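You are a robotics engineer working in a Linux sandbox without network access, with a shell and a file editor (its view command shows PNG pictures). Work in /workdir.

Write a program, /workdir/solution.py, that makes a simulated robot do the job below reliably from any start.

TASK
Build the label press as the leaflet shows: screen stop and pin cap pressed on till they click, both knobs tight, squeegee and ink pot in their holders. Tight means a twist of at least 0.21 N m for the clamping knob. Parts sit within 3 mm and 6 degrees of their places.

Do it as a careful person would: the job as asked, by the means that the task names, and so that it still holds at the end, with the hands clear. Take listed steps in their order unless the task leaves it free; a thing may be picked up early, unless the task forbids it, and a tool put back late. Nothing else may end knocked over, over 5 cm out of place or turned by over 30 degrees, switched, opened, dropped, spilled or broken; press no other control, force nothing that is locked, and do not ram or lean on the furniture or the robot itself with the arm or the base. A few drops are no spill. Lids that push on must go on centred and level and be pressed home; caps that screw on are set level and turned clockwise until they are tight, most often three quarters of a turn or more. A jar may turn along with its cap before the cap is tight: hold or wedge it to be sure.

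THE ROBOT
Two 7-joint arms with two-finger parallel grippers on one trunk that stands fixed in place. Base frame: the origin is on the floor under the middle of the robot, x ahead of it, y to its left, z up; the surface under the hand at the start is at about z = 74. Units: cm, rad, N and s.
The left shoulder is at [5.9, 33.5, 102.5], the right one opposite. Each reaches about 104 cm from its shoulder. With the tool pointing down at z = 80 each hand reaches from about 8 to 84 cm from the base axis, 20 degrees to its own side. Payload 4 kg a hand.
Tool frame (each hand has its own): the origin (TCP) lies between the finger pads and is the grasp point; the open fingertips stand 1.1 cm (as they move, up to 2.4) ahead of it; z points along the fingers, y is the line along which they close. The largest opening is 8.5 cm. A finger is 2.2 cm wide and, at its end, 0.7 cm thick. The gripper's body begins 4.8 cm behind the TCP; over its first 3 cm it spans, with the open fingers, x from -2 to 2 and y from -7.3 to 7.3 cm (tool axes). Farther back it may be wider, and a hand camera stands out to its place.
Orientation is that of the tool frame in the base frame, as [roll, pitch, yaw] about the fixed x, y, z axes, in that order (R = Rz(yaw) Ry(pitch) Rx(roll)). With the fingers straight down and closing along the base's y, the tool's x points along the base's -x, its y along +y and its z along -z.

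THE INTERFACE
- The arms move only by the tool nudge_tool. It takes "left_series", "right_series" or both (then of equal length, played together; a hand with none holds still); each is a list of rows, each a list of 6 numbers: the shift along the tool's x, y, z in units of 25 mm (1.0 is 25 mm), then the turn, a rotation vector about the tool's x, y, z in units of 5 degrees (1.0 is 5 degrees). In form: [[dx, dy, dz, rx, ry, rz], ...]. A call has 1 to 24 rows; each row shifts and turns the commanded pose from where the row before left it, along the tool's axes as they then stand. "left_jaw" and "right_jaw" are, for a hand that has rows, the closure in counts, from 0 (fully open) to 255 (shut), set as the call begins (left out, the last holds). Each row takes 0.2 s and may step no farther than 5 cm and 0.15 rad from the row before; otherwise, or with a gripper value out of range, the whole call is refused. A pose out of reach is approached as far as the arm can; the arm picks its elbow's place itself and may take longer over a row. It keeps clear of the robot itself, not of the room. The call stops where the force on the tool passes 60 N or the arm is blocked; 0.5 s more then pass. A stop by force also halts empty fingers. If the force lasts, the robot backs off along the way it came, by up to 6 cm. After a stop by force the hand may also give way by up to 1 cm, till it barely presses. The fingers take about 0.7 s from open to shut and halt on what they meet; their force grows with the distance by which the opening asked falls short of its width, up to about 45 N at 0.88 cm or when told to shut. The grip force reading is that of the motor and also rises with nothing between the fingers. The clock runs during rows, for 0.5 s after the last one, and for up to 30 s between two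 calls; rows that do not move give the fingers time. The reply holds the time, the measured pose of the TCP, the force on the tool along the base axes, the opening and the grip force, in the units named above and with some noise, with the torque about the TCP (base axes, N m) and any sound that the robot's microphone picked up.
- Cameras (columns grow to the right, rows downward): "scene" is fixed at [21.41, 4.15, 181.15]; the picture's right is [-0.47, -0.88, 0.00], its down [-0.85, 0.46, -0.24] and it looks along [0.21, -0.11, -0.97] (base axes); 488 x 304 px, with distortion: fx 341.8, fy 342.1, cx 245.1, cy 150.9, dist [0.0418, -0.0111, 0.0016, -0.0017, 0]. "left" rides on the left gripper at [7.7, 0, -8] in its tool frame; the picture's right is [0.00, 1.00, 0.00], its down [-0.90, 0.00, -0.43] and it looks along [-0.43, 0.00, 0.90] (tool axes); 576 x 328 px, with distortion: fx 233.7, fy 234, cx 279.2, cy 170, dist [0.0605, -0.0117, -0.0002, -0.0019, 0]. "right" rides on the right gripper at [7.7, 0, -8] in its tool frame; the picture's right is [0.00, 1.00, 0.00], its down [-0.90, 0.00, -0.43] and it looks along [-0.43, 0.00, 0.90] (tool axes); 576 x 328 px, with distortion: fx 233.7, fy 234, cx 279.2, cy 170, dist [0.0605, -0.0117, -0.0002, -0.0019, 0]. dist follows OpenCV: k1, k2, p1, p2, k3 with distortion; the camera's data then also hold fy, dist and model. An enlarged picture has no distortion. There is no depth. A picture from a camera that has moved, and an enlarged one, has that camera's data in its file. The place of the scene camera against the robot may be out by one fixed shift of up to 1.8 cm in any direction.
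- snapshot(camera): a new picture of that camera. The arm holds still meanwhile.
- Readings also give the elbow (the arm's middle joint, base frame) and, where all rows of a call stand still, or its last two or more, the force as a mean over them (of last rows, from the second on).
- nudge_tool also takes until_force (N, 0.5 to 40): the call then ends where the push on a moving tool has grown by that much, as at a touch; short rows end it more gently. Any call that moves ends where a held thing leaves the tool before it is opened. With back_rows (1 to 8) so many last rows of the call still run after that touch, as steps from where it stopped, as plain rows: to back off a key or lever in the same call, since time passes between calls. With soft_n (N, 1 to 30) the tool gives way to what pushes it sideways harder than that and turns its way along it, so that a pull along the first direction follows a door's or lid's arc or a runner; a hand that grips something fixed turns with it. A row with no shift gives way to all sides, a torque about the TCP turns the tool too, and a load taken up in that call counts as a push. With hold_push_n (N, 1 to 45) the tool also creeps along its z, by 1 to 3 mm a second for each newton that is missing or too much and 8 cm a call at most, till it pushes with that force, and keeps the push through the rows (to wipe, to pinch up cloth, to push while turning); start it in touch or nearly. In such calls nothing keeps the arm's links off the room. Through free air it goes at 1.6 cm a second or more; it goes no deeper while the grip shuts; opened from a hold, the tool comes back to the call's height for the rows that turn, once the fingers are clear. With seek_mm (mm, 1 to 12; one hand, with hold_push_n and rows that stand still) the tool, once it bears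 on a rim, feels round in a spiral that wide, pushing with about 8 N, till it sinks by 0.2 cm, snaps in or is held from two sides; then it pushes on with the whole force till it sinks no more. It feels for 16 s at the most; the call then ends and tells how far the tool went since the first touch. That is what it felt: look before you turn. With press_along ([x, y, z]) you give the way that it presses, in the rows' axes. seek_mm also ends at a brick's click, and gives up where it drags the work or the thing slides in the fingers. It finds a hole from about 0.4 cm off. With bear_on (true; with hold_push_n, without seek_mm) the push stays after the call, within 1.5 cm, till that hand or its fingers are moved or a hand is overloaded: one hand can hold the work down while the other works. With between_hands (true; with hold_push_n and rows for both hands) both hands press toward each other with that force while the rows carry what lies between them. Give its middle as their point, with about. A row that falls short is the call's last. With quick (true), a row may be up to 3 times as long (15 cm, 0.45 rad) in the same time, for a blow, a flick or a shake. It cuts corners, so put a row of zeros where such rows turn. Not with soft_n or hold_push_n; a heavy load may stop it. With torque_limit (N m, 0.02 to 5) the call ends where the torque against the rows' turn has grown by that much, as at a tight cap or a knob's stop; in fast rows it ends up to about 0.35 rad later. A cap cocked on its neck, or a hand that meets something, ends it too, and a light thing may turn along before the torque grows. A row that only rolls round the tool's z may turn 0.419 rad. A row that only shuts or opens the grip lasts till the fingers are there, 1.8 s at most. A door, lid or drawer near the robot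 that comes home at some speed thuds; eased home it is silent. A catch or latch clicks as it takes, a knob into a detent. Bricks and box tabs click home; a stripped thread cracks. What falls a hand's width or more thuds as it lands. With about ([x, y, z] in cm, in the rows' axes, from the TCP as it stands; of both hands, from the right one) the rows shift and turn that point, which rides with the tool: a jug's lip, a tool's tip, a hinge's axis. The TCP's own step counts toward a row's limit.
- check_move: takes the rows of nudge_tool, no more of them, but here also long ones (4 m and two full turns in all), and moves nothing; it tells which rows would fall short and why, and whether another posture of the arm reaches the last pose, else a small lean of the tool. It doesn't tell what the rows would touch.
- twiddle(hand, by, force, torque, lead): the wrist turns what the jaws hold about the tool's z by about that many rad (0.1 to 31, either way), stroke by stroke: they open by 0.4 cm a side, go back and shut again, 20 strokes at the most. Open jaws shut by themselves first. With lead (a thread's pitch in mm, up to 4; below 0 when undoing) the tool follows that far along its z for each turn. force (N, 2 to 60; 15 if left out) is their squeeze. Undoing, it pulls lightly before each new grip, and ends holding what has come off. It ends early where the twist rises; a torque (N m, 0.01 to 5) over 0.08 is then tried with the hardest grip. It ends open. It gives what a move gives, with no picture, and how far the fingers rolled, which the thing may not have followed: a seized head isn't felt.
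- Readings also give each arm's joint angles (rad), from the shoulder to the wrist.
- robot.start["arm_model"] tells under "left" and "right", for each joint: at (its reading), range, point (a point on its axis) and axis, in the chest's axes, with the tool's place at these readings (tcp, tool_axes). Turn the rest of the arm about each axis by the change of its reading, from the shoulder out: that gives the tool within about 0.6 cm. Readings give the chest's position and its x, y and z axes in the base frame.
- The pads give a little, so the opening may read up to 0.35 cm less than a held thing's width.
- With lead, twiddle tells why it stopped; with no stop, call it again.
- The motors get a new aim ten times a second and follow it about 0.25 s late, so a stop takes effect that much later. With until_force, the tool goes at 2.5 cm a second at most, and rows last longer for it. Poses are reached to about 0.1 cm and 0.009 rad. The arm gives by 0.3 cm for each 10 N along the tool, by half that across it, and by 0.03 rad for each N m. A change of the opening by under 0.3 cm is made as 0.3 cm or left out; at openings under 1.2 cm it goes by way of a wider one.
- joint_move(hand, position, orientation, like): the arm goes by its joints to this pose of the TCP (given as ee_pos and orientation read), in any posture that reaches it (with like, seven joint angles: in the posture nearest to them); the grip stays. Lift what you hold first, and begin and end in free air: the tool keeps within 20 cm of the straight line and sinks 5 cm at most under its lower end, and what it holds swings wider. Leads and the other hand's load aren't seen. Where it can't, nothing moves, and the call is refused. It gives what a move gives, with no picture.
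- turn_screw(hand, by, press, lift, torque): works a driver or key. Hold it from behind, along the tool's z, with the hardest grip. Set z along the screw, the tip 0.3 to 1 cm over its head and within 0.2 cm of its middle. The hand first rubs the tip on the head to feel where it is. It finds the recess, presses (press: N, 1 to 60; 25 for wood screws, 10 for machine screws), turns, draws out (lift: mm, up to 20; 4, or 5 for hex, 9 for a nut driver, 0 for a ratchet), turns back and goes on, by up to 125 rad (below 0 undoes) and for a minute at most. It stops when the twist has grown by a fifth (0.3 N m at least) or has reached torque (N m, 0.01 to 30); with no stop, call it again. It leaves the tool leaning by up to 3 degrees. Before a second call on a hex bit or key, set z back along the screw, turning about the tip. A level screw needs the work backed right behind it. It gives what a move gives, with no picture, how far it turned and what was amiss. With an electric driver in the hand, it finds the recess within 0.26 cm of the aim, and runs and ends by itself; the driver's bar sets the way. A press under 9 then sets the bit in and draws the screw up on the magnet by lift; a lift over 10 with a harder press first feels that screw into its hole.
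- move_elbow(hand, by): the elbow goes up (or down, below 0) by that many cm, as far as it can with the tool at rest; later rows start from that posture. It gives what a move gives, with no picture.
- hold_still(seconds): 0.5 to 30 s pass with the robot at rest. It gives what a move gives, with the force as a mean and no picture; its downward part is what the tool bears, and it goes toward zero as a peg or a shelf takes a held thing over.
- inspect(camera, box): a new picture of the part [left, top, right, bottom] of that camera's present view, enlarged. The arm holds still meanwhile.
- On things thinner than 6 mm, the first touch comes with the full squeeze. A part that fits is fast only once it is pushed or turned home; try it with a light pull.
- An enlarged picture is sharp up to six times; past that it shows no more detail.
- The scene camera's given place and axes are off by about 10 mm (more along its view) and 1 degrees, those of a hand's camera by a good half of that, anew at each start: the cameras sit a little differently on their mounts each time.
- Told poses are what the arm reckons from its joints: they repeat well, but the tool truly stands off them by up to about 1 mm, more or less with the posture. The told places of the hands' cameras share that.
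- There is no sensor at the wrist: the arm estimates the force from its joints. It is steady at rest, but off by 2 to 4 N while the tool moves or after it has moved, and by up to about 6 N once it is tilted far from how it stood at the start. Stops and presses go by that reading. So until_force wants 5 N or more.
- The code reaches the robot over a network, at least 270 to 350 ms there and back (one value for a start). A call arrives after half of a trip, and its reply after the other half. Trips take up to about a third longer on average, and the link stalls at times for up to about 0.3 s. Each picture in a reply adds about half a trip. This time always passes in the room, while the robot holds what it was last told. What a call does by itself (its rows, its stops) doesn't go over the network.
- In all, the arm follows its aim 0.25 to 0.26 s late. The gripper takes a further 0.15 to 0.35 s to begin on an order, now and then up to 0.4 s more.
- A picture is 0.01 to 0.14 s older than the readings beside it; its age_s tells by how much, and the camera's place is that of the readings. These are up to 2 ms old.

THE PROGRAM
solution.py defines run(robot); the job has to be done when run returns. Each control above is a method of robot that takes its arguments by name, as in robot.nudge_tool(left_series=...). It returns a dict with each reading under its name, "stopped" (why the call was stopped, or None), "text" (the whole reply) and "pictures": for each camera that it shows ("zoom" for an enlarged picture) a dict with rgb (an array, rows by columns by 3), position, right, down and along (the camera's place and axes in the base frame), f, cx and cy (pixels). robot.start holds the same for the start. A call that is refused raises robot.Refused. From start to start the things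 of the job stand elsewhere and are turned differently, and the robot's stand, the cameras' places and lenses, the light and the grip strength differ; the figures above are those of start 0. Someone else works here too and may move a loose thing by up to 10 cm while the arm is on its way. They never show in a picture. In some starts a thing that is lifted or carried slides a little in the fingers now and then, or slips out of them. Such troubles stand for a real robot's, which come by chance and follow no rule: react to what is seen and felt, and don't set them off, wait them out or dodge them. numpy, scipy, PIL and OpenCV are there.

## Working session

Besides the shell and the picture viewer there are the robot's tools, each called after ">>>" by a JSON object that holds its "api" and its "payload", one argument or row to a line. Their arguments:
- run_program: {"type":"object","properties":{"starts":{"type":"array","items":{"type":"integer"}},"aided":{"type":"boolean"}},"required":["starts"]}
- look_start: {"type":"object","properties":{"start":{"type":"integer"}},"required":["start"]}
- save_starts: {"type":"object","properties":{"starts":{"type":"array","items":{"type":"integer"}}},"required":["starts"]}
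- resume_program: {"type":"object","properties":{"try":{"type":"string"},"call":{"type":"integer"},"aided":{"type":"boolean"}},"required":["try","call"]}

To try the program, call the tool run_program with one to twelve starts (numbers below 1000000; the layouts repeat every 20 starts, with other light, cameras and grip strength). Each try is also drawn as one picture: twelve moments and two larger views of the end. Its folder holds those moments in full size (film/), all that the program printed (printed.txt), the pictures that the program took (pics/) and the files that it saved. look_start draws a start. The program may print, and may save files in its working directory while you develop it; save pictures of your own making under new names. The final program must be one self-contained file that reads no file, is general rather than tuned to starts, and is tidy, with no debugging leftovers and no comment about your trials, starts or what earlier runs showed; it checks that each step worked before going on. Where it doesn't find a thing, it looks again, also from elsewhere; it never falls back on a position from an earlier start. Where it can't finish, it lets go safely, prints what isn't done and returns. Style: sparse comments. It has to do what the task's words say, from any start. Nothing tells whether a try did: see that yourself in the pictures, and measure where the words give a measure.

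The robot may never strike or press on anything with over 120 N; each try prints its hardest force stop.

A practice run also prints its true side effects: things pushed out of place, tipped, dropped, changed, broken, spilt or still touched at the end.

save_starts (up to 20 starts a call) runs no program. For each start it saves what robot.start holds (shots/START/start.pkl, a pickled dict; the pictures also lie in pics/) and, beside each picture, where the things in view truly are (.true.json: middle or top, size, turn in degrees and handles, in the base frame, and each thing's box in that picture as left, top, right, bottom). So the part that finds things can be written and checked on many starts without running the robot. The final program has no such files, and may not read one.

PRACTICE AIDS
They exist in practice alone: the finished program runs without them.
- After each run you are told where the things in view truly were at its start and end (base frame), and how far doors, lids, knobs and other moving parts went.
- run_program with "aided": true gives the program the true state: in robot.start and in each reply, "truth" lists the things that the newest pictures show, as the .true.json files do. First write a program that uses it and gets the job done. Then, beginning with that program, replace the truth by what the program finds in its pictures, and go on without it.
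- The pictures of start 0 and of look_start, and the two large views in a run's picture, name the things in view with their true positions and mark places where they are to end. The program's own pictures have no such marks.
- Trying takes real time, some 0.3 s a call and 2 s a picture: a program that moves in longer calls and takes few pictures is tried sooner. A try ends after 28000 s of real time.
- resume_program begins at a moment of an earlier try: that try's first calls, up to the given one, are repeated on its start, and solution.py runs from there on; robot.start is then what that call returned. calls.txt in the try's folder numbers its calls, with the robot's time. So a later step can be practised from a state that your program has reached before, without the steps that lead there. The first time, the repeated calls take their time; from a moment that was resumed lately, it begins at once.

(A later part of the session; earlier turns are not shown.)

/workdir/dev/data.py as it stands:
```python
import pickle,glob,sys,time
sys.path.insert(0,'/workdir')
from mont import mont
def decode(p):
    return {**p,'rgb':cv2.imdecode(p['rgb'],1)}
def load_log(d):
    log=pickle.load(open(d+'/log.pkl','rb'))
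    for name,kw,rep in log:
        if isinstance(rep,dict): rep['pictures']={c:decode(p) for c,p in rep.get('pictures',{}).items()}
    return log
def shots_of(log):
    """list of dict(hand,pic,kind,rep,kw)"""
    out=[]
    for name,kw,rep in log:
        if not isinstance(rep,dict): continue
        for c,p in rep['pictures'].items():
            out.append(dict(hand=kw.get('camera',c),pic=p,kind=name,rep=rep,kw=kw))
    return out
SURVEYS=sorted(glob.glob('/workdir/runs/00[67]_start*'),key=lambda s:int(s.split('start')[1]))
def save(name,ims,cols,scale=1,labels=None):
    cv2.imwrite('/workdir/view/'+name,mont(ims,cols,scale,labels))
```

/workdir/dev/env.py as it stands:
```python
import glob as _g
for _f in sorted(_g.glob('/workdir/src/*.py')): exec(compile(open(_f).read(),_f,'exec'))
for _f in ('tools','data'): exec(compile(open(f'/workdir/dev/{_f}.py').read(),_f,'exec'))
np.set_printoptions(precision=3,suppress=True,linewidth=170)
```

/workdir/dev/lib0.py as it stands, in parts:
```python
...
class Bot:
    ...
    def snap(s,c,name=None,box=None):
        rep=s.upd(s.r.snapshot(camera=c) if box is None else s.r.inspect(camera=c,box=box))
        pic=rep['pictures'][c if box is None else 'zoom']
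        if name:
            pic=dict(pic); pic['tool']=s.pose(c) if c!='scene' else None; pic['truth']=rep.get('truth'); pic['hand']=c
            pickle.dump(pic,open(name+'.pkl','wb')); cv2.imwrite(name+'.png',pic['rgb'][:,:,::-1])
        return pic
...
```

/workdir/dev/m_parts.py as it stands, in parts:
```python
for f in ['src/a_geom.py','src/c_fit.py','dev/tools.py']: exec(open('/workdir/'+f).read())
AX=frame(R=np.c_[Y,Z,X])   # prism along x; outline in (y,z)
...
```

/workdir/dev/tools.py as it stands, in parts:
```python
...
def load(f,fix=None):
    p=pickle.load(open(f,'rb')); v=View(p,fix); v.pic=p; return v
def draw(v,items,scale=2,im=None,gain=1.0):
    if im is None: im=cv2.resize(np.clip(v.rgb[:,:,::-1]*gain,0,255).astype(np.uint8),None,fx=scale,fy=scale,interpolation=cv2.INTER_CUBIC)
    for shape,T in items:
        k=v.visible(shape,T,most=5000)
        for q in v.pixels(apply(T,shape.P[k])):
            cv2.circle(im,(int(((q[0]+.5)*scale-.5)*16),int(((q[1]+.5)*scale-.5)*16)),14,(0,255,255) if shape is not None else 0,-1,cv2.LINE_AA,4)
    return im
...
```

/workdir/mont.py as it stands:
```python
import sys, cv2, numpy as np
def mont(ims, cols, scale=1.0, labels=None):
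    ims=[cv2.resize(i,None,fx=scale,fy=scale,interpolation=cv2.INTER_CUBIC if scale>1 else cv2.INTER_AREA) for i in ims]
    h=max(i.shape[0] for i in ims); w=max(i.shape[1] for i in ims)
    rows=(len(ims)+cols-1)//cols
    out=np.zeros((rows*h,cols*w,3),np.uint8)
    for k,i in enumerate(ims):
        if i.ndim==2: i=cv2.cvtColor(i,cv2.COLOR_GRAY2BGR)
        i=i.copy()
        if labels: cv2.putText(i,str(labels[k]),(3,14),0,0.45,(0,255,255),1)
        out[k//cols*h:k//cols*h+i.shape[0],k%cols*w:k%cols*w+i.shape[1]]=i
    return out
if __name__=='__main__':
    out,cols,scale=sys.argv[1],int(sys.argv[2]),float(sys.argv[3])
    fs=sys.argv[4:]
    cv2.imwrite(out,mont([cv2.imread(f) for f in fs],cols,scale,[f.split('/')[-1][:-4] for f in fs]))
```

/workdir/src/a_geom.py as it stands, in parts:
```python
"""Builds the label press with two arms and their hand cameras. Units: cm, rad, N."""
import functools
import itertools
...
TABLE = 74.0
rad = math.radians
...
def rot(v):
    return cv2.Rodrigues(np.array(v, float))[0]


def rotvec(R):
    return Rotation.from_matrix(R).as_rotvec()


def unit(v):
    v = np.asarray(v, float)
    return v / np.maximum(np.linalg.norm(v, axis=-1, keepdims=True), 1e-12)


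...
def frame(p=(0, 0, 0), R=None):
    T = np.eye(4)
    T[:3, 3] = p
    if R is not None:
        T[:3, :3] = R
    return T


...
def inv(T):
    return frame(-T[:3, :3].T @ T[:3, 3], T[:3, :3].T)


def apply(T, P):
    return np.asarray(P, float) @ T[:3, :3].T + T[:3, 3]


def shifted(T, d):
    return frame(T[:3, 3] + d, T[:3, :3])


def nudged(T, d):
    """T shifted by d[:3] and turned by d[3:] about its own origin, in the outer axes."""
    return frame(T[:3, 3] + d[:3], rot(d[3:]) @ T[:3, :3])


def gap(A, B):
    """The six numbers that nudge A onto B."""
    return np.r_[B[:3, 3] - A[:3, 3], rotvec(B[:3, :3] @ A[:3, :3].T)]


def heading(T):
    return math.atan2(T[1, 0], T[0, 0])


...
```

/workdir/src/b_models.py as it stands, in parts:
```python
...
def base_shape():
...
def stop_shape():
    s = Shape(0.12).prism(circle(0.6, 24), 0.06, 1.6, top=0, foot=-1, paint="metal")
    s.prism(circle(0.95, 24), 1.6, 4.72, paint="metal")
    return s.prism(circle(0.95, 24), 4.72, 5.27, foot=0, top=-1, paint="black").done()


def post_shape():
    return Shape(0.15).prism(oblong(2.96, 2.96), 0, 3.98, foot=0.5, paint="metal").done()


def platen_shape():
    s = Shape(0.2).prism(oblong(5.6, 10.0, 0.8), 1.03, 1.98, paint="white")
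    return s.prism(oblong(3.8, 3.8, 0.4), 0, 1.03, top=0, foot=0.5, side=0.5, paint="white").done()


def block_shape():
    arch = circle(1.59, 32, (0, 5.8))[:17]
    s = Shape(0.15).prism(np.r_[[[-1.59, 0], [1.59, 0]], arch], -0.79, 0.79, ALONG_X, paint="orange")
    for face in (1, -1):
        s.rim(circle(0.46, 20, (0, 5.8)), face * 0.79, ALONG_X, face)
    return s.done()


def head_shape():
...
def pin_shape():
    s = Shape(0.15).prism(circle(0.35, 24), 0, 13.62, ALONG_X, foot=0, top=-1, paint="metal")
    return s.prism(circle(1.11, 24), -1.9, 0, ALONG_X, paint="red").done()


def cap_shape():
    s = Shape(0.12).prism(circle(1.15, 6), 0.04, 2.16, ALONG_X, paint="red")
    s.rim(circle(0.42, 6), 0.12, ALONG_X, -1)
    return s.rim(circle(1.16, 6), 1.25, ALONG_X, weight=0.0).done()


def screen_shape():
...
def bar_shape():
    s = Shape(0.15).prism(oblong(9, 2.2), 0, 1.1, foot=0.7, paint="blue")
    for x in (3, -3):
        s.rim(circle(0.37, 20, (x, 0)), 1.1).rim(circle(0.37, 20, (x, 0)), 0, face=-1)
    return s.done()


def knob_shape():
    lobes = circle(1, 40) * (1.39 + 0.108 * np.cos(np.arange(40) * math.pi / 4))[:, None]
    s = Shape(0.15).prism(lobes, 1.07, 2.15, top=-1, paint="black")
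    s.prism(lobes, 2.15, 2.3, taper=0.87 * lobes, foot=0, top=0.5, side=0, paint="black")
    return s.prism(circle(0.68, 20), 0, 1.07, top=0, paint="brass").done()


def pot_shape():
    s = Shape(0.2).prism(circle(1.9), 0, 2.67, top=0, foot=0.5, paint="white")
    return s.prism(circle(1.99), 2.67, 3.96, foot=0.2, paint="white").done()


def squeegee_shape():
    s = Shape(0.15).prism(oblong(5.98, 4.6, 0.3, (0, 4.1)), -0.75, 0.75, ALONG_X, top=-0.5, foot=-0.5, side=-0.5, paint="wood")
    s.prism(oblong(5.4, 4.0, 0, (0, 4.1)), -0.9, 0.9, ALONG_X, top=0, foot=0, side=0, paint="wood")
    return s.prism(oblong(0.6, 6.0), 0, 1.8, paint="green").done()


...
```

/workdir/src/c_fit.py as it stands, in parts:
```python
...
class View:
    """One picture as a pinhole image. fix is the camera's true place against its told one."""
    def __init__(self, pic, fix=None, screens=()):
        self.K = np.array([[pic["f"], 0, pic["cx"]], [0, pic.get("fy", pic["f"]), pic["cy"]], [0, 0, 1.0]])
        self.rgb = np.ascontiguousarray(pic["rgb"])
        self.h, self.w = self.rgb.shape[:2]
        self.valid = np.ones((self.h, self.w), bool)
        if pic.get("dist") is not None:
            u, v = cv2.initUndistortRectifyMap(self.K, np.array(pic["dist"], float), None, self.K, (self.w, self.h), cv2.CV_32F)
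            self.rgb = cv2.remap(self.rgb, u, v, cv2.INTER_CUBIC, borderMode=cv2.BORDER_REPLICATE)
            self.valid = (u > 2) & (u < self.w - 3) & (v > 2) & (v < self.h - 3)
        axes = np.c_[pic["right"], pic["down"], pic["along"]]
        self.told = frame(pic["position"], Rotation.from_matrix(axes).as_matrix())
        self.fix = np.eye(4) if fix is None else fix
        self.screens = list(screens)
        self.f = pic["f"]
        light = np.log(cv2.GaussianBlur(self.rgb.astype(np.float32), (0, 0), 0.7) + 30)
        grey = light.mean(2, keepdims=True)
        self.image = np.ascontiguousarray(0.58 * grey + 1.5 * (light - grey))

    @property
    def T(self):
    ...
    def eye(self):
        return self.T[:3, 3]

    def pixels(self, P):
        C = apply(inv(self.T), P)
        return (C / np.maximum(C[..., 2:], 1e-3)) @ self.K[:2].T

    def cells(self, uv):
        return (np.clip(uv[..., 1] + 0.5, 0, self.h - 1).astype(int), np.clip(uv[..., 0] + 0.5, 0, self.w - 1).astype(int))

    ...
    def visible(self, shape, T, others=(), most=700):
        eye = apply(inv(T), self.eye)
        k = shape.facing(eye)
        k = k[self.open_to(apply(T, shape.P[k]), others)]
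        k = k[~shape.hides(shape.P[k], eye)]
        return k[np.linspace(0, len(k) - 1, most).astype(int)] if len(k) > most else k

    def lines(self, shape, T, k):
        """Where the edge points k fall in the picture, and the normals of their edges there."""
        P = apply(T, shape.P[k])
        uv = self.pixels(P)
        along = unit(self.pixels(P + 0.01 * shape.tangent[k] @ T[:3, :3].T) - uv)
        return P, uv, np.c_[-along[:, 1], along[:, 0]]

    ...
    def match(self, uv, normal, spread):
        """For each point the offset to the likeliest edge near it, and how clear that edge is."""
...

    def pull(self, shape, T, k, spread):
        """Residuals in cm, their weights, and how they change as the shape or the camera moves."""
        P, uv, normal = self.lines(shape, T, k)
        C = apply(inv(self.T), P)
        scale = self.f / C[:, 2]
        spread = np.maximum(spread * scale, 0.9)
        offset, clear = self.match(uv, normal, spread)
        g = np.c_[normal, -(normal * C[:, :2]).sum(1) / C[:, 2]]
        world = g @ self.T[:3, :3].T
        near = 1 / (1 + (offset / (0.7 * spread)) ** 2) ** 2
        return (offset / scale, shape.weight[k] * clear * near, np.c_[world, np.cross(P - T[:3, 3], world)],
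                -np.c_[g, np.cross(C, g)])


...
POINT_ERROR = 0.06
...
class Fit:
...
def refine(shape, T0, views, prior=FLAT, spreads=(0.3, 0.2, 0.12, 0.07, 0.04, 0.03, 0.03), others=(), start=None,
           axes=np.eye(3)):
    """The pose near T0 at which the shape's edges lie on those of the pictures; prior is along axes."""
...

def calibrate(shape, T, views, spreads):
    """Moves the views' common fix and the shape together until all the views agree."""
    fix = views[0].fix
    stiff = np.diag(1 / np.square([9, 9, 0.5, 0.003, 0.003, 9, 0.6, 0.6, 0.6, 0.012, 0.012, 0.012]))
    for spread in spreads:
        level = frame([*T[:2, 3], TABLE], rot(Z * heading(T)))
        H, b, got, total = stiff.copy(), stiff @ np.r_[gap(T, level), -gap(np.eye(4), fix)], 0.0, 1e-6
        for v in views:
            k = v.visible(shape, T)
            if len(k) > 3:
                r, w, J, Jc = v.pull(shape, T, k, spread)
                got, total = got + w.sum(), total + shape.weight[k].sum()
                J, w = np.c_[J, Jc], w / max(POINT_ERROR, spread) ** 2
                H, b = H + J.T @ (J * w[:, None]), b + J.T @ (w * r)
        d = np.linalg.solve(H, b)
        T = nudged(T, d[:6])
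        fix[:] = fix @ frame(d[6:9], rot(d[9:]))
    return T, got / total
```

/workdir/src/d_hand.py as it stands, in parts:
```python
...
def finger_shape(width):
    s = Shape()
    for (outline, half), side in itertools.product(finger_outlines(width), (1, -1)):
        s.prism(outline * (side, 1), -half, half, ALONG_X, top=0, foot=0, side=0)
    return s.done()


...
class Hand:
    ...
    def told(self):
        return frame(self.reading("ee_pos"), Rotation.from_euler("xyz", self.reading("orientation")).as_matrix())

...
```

View /workdir/view/a.png

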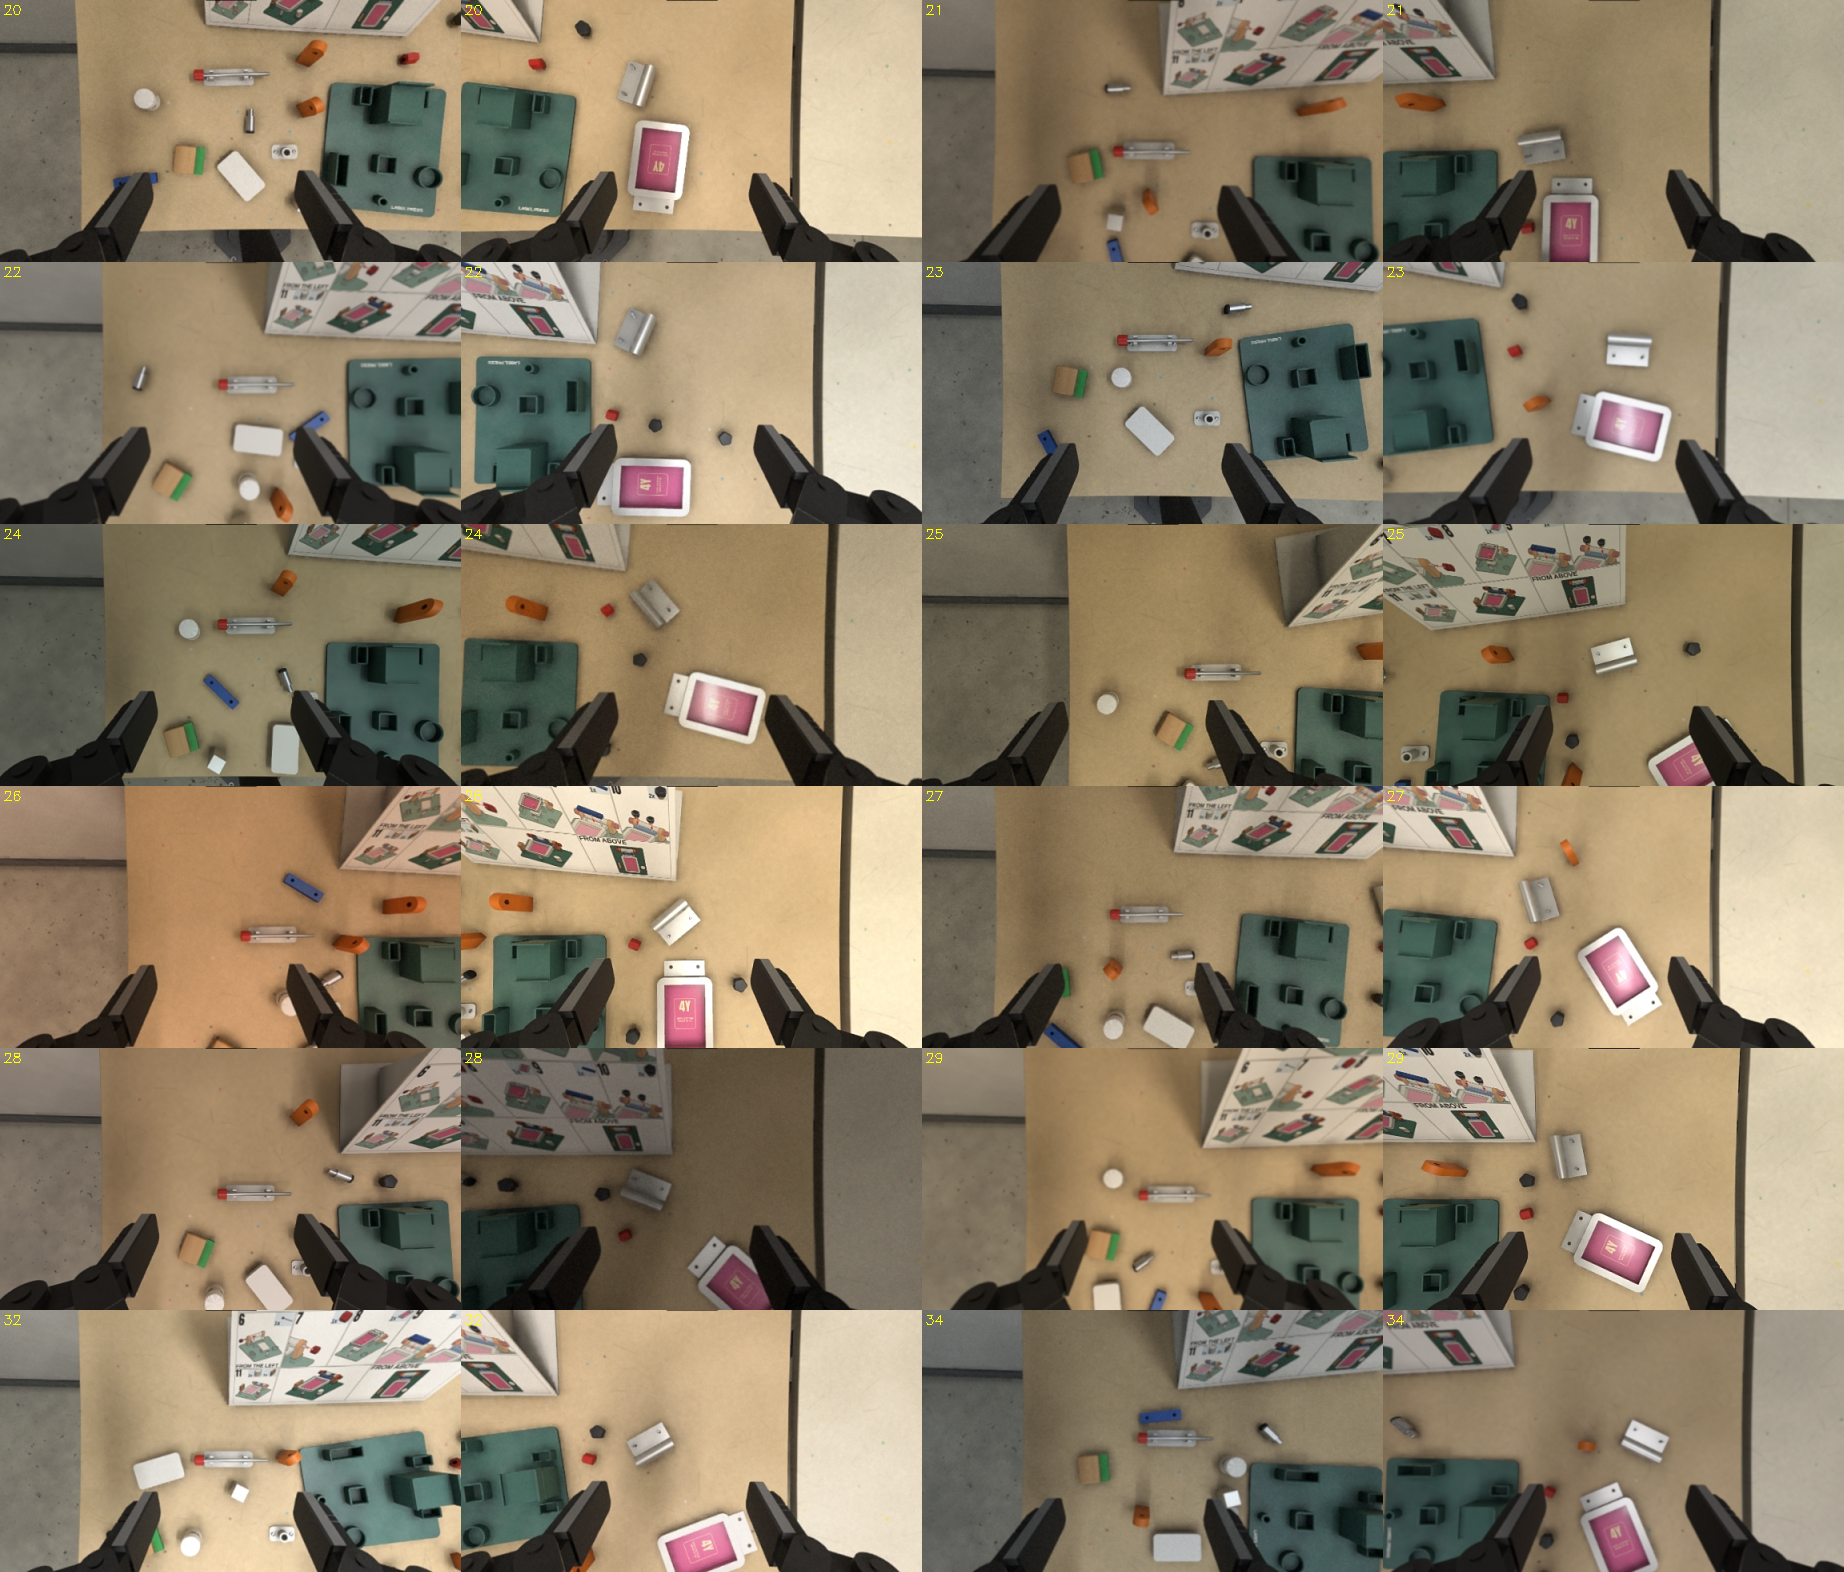

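```bash
cd /workdir && cat > dev/prep.py <<'EOF'
# calibrates each survey and fits the parts from the truth; saves dev/prep.pkl
exec(open('/workdir/dev/env.py').read())
BASE=base_shape()
SH={'platen post':post_shape(),'label platen':platen_shape(),'hinge block':block_shape(),'press head':head_shape(),'hinge pin':pin_shape(),'printing screen':screen_shape(),'clamp bar':bar_shape(),'squeegee':squeegee_shape(),'white ink pot':pot_shape(),'pin cap':cap_shape(),'screen stop':stop_shape(),'clamping knob':knob_shape()}
def view_of(s,fix):
    v=View(s['pic'],fix); h=s['hand']
    if h!='scene':
        r=s['rep']; T=frame(r[h+'_ee_pos'],Rotation.from_euler('xyz',r[h+'_orientation']).as_matrix())
        v.screens=[(finger_shape(8.5),T)]
    return v
if __name__=='__main__':
  out={}
  for d in SURVEYS:
    log=load_log(d); S=shots_of(log); truth=log[0][2]['truth']; b=truth[0]
    T0=frame(b['centre'][:2]+[74],rot(Z*rad(b['yaw'])))
    res={'fix':{},'base':{},'parts':[]}
    for h in('left','right'):
        fix=np.eye(4); mine=[i for i,s in enumerate(S) if s['hand']==h and s['kind']=='inspect' and s['kw']['box'][2]-s['kw']['box'][0]>295]
        V=[view_of(S[i],fix) for i in mine]
        t=time.time(); T,sup=calibrate(BASE,T0,V,(.8,.6,.4,.3,.2,.12,.07,.05,.04,.04))
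        res['fix'][h]=fix; res['base'][h]=T
        print(d[-2:],h,len(V),'sup %.2f'%sup,gap(T0,T)[:3],np.degrees(gap(T0,T)[3:]),'fix',fix[:3,3],np.degrees(rotvec(fix[:3,:3])),'%.1fs'%(time.time()-t))
    out[d]=res
  pickle.dump(out,open('/workdir/dev/prep.pkl','wb'))
EOF
python3 dev/prep.py
```

```text
Traceback (most recent call last):
  File "/workdir/dev/prep.py", line 19, in <module>
    V=[view_of(S[i],fix) for i in mine]
       ~~~~~~~^^^^^^^^^^
  File "/workdir/dev/prep.py", line 8, in view_of
    r=s['rep']; T=frame(r[h+'_ee_pos'],Rotation.from_euler('xyz',r[h+'_orientation']).as_matrix())
                        ~^^^^^^^^^^^^^
KeyError: 'left_ee_pos'
```

```bash
cd /workdir && python3 - <<'EOF'
s=open('dev/data.py').read()
s=s.replace("    out=[]\n    for name,kw,rep in log:\n        if not isinstance(rep,dict): continue\n        for c,p in rep['pictures'].items():\n            out.append(dict(hand=kw.get('camera',c),pic=p,kind=name,rep=rep,kw=kw))",
"    out=[]; st={}\n    for n,(name,kw,rep) in enumerate(log):\n        if not isinstance(rep,dict): continue\n        st={**st,**rep}\n        for c,p in rep['pictures'].items():\n            out.append(dict(hand=kw.get('camera',c),pic=p,kind=name,rep=st,kw=kw,n=n))")
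open('dev/data.py','w').write(s)
EOF
python3 dev/prep.py
```

```text
20 left 6 sup 0.58 [ 0.055  0.021 -0.107] [-0.066  0.199  0.471] fix [-0.018  0.222  0.304] [-0.157 -0.028  0.233] 0.3s
20 right 6 sup 0.62 [ 0.137 -0.13  -0.084] [-0.072  0.035  0.078] fix [ 0.03  -0.029 -0.336] [-0.211  0.057 -0.839] 0.3s
21 left 6 sup 0.57 [ 0.042  0.034 -0.14 ] [-0.008  0.072  0.219] fix [ 0.259 -0.123  1.308] [ 0.622  0.11  -0.494] 0.3s
21 right 5 sup 0.64 [-0.12  -0.024 -0.072] [ 0.018  0.104 -0.05 ] fix [ 0.281  0.087 -0.643] [-0.297  0.308  0.21 ] 0.2s
22 left 6 sup 0.57 [-0.064 -0.038 -0.125] [ 0.057  0.068 -0.097] fix [0.218 0.786 0.453] [ 0.303 -0.459  0.14 ] 0.3s
22 right 5 sup 0.31 [-0.015  0.099 -0.226] [0.244 0.212 0.152] fix [-0.031  0.452  0.124] [-0.515  0.089 -0.156] 0.3s
23 left 6 sup 0.66 [-0.131  0.003 -0.025] [-0.004  0.154  0.306] fix [-0.235 -0.214  0.328] [ 0.181 -0.338 -0.264] 0.3s
23 right 6 sup 0.55 [ 0.068  0.14  -0.101] [-0.069  0.029  0.154] fix [ 0.18  -0.133  0.58 ] [-0.659 -0.272 -0.72 ] 0.3s
24 left 6 sup 0.67 [ 0.065  0.127 -0.088] [ 0.194 -0.073  0.055] fix [ 0.063  0.449 -0.434] [ 0.174 -0.324  0.526] 0.3s
24 right 5 sup 0.17 [-0.015  0.052 -0.25 ] [-0.085  0.215  1.558] fix [-0.233 -0.187 -0.075] [-0.673 -0.094 -1.444] 0.3s
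25 left 5 sup 0.67 [-0.031  0.072 -0.056] [0.041 0.072 0.739] fix [ 0.458 -0.079 -0.035] [0.18  0.214 0.241] 0.2s
25 right 5 sup 0.18 [ 0.161  0.11  -0.516] [ 0.208 -0.15   0.125] fix [-0.166 -0.349  0.138] [-0.064 -0.371  0.472] 0.2s
26 left 6 sup 0.67 [ 0.056  0.007 -0.009] [0.035 0.018 0.092] fix [ 0.118 -0.347 -0.845] [ 0.011 -0.001  0.253] 0.3s
26 right 5 sup 0.72 [-0.074 -0.11  -0.072] [-0.092  0.068  0.308] fix [ 0.059 -0.002 -0.023] [-0.59   0.058 -0.447] 0.2s
27 left 6 sup 0.17 [-0.054  0.122  0.57 ] [-0.027  0.051  0.022] fix [ 0.261  0.101 -0.609] [ 0.004  0.08  -0.004] 0.3s
27 right 5 sup 0.64 [ 0.104  0.026 -0.048] [-0.02  -0.091  0.645] fix [ 0.02   0.079 -0.921] [ 0.021  0.253 -0.562] 0.2s
28 left 6 sup 0.71 [-0.034  0.025 -0.075] [0.009 0.078 0.33 ] fix [-0.354  0.468 -0.193] [-0.091  0.658 -0.193] 0.3s
28 right 5 sup 0.23 [-0.008 -0.081  0.041] [-0.031 -0.1   -0.406] fix [ 0.521  0.277 -0.064] [ 0.442 -0.107  0.457] 0.2s
29 left 6 sup 0.56 [ 0.033 -0.085 -0.07 ] [ 0.049 -0.109 -0.551] fix [-0.372 -0.159 -1.306] [-0.379  0.66   0.49 ] 0.3s
29 right 5 sup 0.66 [-0.04  -0.081 -0.082] [-0.177 -0.003  0.182] fix [ 0.357 -0.488  0.62 ] [-0.375 -0.045 -0.734] 0.2s
32 left 6 sup 0.57 [-0.048 -0.191 -0.048] [-0.156  0.164  0.409] fix [-0.391 -0.554 -0.349] [-0.2    0.52  -0.807] 0.3s
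32 right 5 sup 0.62 [-0.112  0.052 -0.044] [-0.087  0.017 -0.077] fix [ 0.323  0.091 -0.127] [-0.353  0.153 -0.571] 0.2s
34 left 6 sup 0.25 [-0.038 -0.006  0.091] [-0.021  0.028 -1.531] fix [ 0.176 -0.286 -0.071] [0.298 0.487 0.753] 0.3s
34 right 5 sup 0.61 [ 0.046  0.122 -0.031] [-0.017 -0.06  -0.408] fix [-0.52   0.087  0.148] [ 0.005 -0.185 -0.272] 0.2s
37 left 6 sup 0.62 [-0.076  0.025 -0.16 ] [ 0.129  0.022 -0.239] fix [ 0.089 -0.529 -0.076] [-0.021  0.386  0.143] 0.3s
37 right 5 sup 0.71 [ 0.051 -0.018 -0.082] [ 0.034 -0.009 -0.15 ] fix [-0.393  0.382 -0.419] [-0.069 -0.1   -0.19 ] 0.2s
```

```bash
cd /workdir && python3 - <<'EOF'
s=open('src/c_fit.py').read()
s=s.replace('''        self.f = pic["f"]
        light = np.log(cv2.GaussianBlur(self.rgb.astype(np.float32), (0, 0), 0.7) + 30)
        grey = light.mean(2, keepdims=True)
        self.image = np.ascontiguousarray(0.58 * grey + 1.5 * (light - grey))

''','''        self.develop()

    def develop(self):
        self.f, (self.h, self.w) = self.K[0, 0], self.rgb.shape[:2]
        light = np.log(cv2.GaussianBlur(self.rgb.astype(np.float32), (0, 0), 0.7) + 30)
        grey = light.mean(2, keepdims=True)
        self.image = np.ascontiguousarray(0.58 * grey + 1.5 * (light - grey))

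    def coarse(self, point, density):
        """The same view, shrunk to about so many pixels a cm at this point."""
        view = copy.copy(self)
        s = min(1.0, density * apply(inv(self.T), point)[2] / self.f)
        size = round(self.w * s), round(self.h * s)
        sx, sy = size[0] / self.w, size[1] / self.h
        view.K = np.array([[sx, 0, sx / 2 - 0.5], [0, sy, sy / 2 - 0.5], [0, 0, 1]]) @ self.K
        view.rgb = cv2.resize(self.rgb, size, interpolation=cv2.INTER_AREA)
        view.valid = cv2.resize(np.uint8(self.valid), size, interpolation=cv2.INTER_NEAREST) > 0
        view.develop()
        gx, gy = (cv2.Sobel(view.image, -1, *d, scale=1 / 8) for d in ((1, 0), (0, 1)))
        g = np.array([((gx * math.cos(a) + gy * math.sin(a)) ** 2).sum(2) for a in np.arange(8) * math.pi / 8])
        view.edges = g / (g + 0.035 ** 2) * (g / (g + np.roll(g, 4, 0) + 1e-9)) ** 2
        return view

    def slide(self, shape, T, reach, others=()):
        """For each shift of up to reach pixels, how much of the shape's edges the coarse picture shows; and their sum."""
        k = self.visible(shape, T, others, 260)
        _, uv, normal = self.lines(shape, T, k)
        way = np.round(np.arctan2(normal[:, 1], normal[:, 0]) * 8 / math.pi).astype(int) % 8
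        edges = np.pad(self.edges, ((0, 0), (reach, reach), (reach, reach)), constant_values=0.1)
        windows = np.lib.stride_tricks.sliding_window_view(edges, (2 * reach + 1,) * 2, (1, 2))
        return np.tensordot(shape.weight[k], windows[(way, *self.cells(uv))], 1), shape.weight[k].sum() + 1e-6

''')
s=s.replace("        self.h, self.w = self.rgb.shape[:2]\n        self.valid = np.ones((self.h, self.w), bool)","        h, w = self.rgb.shape[:2]\n        self.valid = np.ones((h, w), bool)")
s=s.replace("None, self.K, (self.w, self.h), cv2.CV_32F)","None, self.K, (w, h), cv2.CV_32F)").replace("(u < self.w - 3) & (v > 2) & (v < self.h - 3)","(u < w - 3) & (v > 2) & (v < h - 3)")
s=s.replace('''    def pull(self, shape, T, k, spread):''','''    def pull(self, shape, T, k, spread, aim=None):''')
s=s.replace('''        offset, clear = self.match(uv, normal, spread)
''','''        offset, clear = self.match(uv, normal, spread) if aim is None else (((aim - uv) * normal).sum(1), 1)
''')
i=s.index('def calibrate')
s=s[:i]+'''def snap(shape, T, view, reach=2.5, depths=(0,), turns=(0,), density=5, others=()):
    """The pose within reach of T, across the view, at which the edges agree best."""
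    mid = apply(T, shape.mid)
    small = view.coarse(mid, density)
    scale = small.f / apply(inv(view.T), mid)[2]
    n, best = math.ceil(reach * scale), (-1, T)
    for depth, turn in itertools.product(depths, turns):
        P = nudged(T, np.r_[unit(mid - view.eye) * depth, Z * turn])
        score, total = small.slide(shape, P, n, others)
        v, u = np.unravel_index(score.argmax(), score.shape)
        if score[v, u] / total > best[0]:
            best = score[v, u] / total, shifted(P, view.T[:3, :2] @ (u - n, v - n) / scale)
    return best[1]


def calibrate(shape, T, views):
    """Moves the views' common fix and the shape together until all the views agree."""
    fix = views[0].fix
    loose = np.array([1, 1, 1, 0.02, 0.02, 0.03])
    alone = [refine(shape, snap(shape, T, v, 3, np.arange(-2, 2.1, 0.5), np.radians([-1.5, 0, 1.5])), [v], loose,
                    (0.2, 0.15, 0.1, 0.07, 0.05)) for v in views]
    enough = 0.6 * max(fit.support for fit in alone)
    sure = [(v, v.visible(shape, fit.T), fit) for v, fit in zip(views, alone) if fit.support >= enough]
    aims = [v.pixels(apply(fit.T, shape.P[k])) for v, k, fit in sure]
    stiff = np.diag(1 / np.square([9, 9, 0.5, 0.003, 0.003, 9, 0.6, 0.6, 0.6, 0.012, 0.012, 0.012]))
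    for spread in (9, 9, 0.12, 0.07, 0.05, 0.04, 0.04):
        level = frame([*T[:2, 3], TABLE], rot(Z * heading(T)))
        H, b, got, total = stiff.copy(), stiff @ np.r_[gap(T, level), -gap(np.eye(4), fix)], 0.0, 1e-6
        for (v, k, _), aim in zip(sure, aims):
            r, w, J, Jc = v.pull(shape, T, k, spread, aim if spread > 1 else None)
            got, total = got + w.sum(), total + shape.weight[k].sum()
            J, w = np.c_[J, Jc], w / POINT_ERROR ** 2
            H, b = H + J.T @ (J * w[:, None]), b + J.T @ (w * r)
        d = np.linalg.solve(H, b)
        T = nudged(T, d[:6])
        fix[:] = fix @ frame(d[6:9], rot(d[9:]))
    return Fit(T, got / total, len(sure), np.sqrt(np.diag(np.linalg.inv(H))))
'''
open('src/c_fit.py','w').write(s)
s=open('src/a_geom.py').read().replace("import functools","import copy\nimport functools"); open('src/a_geom.py','w').write(s)
s=open('dev/prep.py').read().replace("T,sup=calibrate(BASE,T0,V,(.8,.6,.4,.3,.2,.12,.07,.05,.04,.04))","f=calibrate(BASE,nudged(T0,np.r_[.8,-.7,0,0,0,.02]),V); T,sup=f.T,f.support").replace("len(V),'sup","len(V),f.count,'sup")
open('dev/prep.py','w').write(s)
EOF
python3 dev/prep.py
```

```text
20 left 6 5 sup 0.59 [ 0.055  0.021 -0.077] [-0.021  0.285  0.603] fix [0.008 0.189 0.275] [-0.209 -0.063  0.098] 0.5s
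20 right 6 6 sup 0.62 [ 0.137 -0.13  -0.083] [-0.072  0.038  0.075] fix [ 0.033 -0.028 -0.336] [-0.21   0.052 -0.836] 0.5s
21 left 6 5 sup 0.57 [ 0.05   0.028 -0.171] [-0.059  0.125  0.413] fix [ 0.246 -0.108  1.334] [ 0.653  0.129 -0.694] 0.5s
21 right 5 5 sup 0.63 [-0.12  -0.024 -0.073] [ 0.02   0.103 -0.054] fix [ 0.284  0.092 -0.641] [-0.289  0.304  0.212] 0.4s
22 left 6 4 sup 0.59 [-0.068 -0.036 -0.095] [ 0.002  0.113 -0.037] fix [0.199 0.83  0.423] [ 0.376 -0.428  0.079] 0.5s
22 right 5 3 sup 0.71 [-0.048  0.125  0.004] [ 0.025  0.07  -0.037] fix [-0.112  0.915 -0.092] [-0.013  0.2   -0.199] 0.4s
23 left 6 6 sup 0.66 [-0.13   0.003 -0.027] [-0.004  0.156  0.317] fix [-0.238 -0.214  0.329] [ 0.181 -0.333 -0.273] 0.5s
23 right 6 4 sup 0.60 [ 0.078  0.143 -0.134] [-0.134 -0.012  0.304] fix [ 0.149 -0.125  0.604] [-0.639 -0.226 -0.891] 0.5s
24 left 6 4 sup 0.69 [ 0.065  0.121 -0.103] [ 0.193 -0.054  0.065] fix [ 0.063  0.451 -0.43 ] [ 0.178 -0.319  0.496] 0.5s
24 right 5 3 sup 0.61 [-0.123 -0.117  0.011] [-0.045 -0.015  0.577] fix [-0.223  0.382  0.685] [-0.445 -1.068 -0.97 ] 0.4s
25 left 5 4 sup 0.68 [-0.028  0.069 -0.055] [0.051 0.054 0.674] fix [ 0.478 -0.08  -0.038] [0.183 0.185 0.306] 0.4s
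25 right 5 3 sup 0.72 [ 0.09   0.054 -0.026] [-0.062  0.055  0.667] fix [-0.759 -0.381 -0.161] [ 0.221 -0.617  0.001] 0.4s
26 left 6 4 sup 0.67 [ 0.05   0.005 -0.019] [0.034 0.028 0.055] fix [ 0.145 -0.371 -0.838] [-0.025 -0.049  0.271] 0.5s
26 right 5 5 sup 0.73 [-0.074 -0.11  -0.071] [-0.1    0.068  0.324] fix [ 0.056 -0.002 -0.023] [-0.59   0.062 -0.464] 0.4s
27 left 6 5 sup 0.65 [ 0.001  0.075 -0.125] [ 0.171 -0.185  0.158] fix [ 0.871 -0.175 -0.801] [0.614 0.758 0.271] 0.5s
27 right 5 5 sup 0.64 [ 0.104  0.027 -0.047] [-0.025 -0.09   0.638] fix [ 0.019  0.084 -0.922] [ 0.028  0.256 -0.555] 0.4s
28 left 6 5 sup 0.71 [-0.032  0.023 -0.085] [0.006 0.074 0.34 ] fix [-0.346  0.461 -0.188] [-0.101  0.646 -0.198] 0.5s
28 right 5 5 sup 0.60 [ 0.032 -0.128 -0.067] [-0.012  0.035  0.113] fix [0.44  0.035 0.949] [0.098 0.605 0.27 ] 0.4s
29 left 6 6 sup 0.55 [ 0.033 -0.085 -0.068] [ 0.055 -0.112 -0.548] fix [-0.375 -0.158 -1.308] [-0.379  0.665  0.486] 0.5s
29 right 5 5 sup 0.66 [-0.038 -0.082 -0.084] [-0.188 -0.008  0.242] fix [ 0.346 -0.486  0.625] [-0.369 -0.029 -0.793] 0.4s
32 left 6 6 sup 0.58 [-0.047 -0.195 -0.048] [-0.138  0.166  0.394] fix [-0.395 -0.56  -0.346] [-0.207  0.524 -0.783] 0.5s
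32 right 5 5 sup 0.62 [-0.112  0.052 -0.045] [-0.089  0.017 -0.079] fix [ 0.324  0.091 -0.126] [-0.353  0.152 -0.568] 0.4s
34 left 6 5 sup 0.58 [-0.061 -0.018 -0.111] [-0.003 -0.011 -0.167] fix [ 0.612 -0.864  0.094] [-0.274  0.021 -0.755] 0.5s
34 right 5 5 sup 0.61 [ 0.046  0.122 -0.032] [-0.022 -0.061 -0.414] fix [-0.519  0.085  0.149] [ 0.003 -0.189 -0.268] 0.4s
37 left 6 6 sup 0.62 [-0.077  0.025 -0.159] [ 0.129  0.025 -0.227] fix [ 0.084 -0.527 -0.076] [-0.018  0.393  0.132] 0.5s
37 right 5 5 sup 0.70 [ 0.051 -0.018 -0.082] [ 0.037 -0.008 -0.169] fix [-0.392  0.381 -0.42 ] [-0.072 -0.102 -0.173] 0.4s
```

```bash
cd /workdir && cat > /tmp/t.py <<'EOF'
__name__='x'
exec(open('/workdir/dev/prep.py').read())
P=pickle.load(open('/workdir/dev/prep.pkl','rb'))
ims=[]
for d,h in((SURVEYS[4],'right'),(SURVEYS[5],'right')):
    log=load_log(d); S=shots_of(log); b=log[0][2]['truth'][0]
    T0=frame(b['centre'][:2]+[74],rot(Z*rad(b['yaw'])))
    T=nudged(T0,np.r_[.8,-.7,0,0,0,.02])
    for s in S:
        if s['hand']==h and s['kind']=='inspect' and s['kw']['box'][2]-s['kw']['box'][0]>295:
            v=view_of(s,np.eye(4))
            A=snap(BASE,T,v,3,np.arange(-2,2.1,.5),np.radians([-1.5,0,1.5]))
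            f=refine(BASE,A,[v],np.array([1,1,1,.02,.02,.03]),(0.2,.15,.1,.07,.05))
            true=inv(P[d]['fix'][h]); good=v.told@true@inv(v.told)@P[d]['base'][h]
            print(d[-2:],'%.2f'%f.support,gap(good,A),gap(good,f.T))
            ims.append(draw(v,[(BASE,f.T)],1))
save('a.png',ims,3)
EOF
python3 /tmp/t.py
```

```text
24 0.34 [-0.348 -0.025  0.261 -0.02  -0.016 -0.013] [-0.294  0.003  0.101 -0.009 -0.011 -0.008]
24 0.24 [-0.176  0.192  0.024 -0.025  0.006 -0.013] [-0.133  0.171  0.05  -0.017  0.017 -0.017]
24 0.59 [-0.069  0.072 -0.054 -0.    -0.026 -0.013] [-0.024 -0.027  0.034 -0.001 -0.002 -0.001]
24 0.64 [-0.043 -0.05  -0.346  0.012 -0.016  0.002] [ 0.014  0.004 -0.032 -0.001  0.    -0.   ]
24 0.67 [ 0.058 -0.096 -0.33  -0.016  0.014 -0.001] [ 0.001 -0.004 -0.001  0.     0.     0.   ]
25 0.36 [-0.09   0.007 -0.26  -0.008  0.002 -0.024] [-0.105  0.052 -0.073 -0.001  0.011 -0.005]
25 0.57 [-0.11   0.053  0.016 -0.003  0.008 -0.024] [-0.019  0.021  0.036  0.002  0.003 -0.002]
25 0.43 [-0.053  0.033 -0.193 -0.007 -0.006 -0.024] [-0.06   0.03   0.011  0.    -0.002 -0.004]
25 0.72 [-0.113  0.009  0.053 -0.001 -0.012 -0.018] [ 0.001 -0.002 -0.011 -0.001 -0.001 -0.   ]
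25 0.73 [0.024 0.059 0.085 0.003 0.01  0.009] [-0.004 -0.    -0.001 -0.001 -0.001  0.   ]
```

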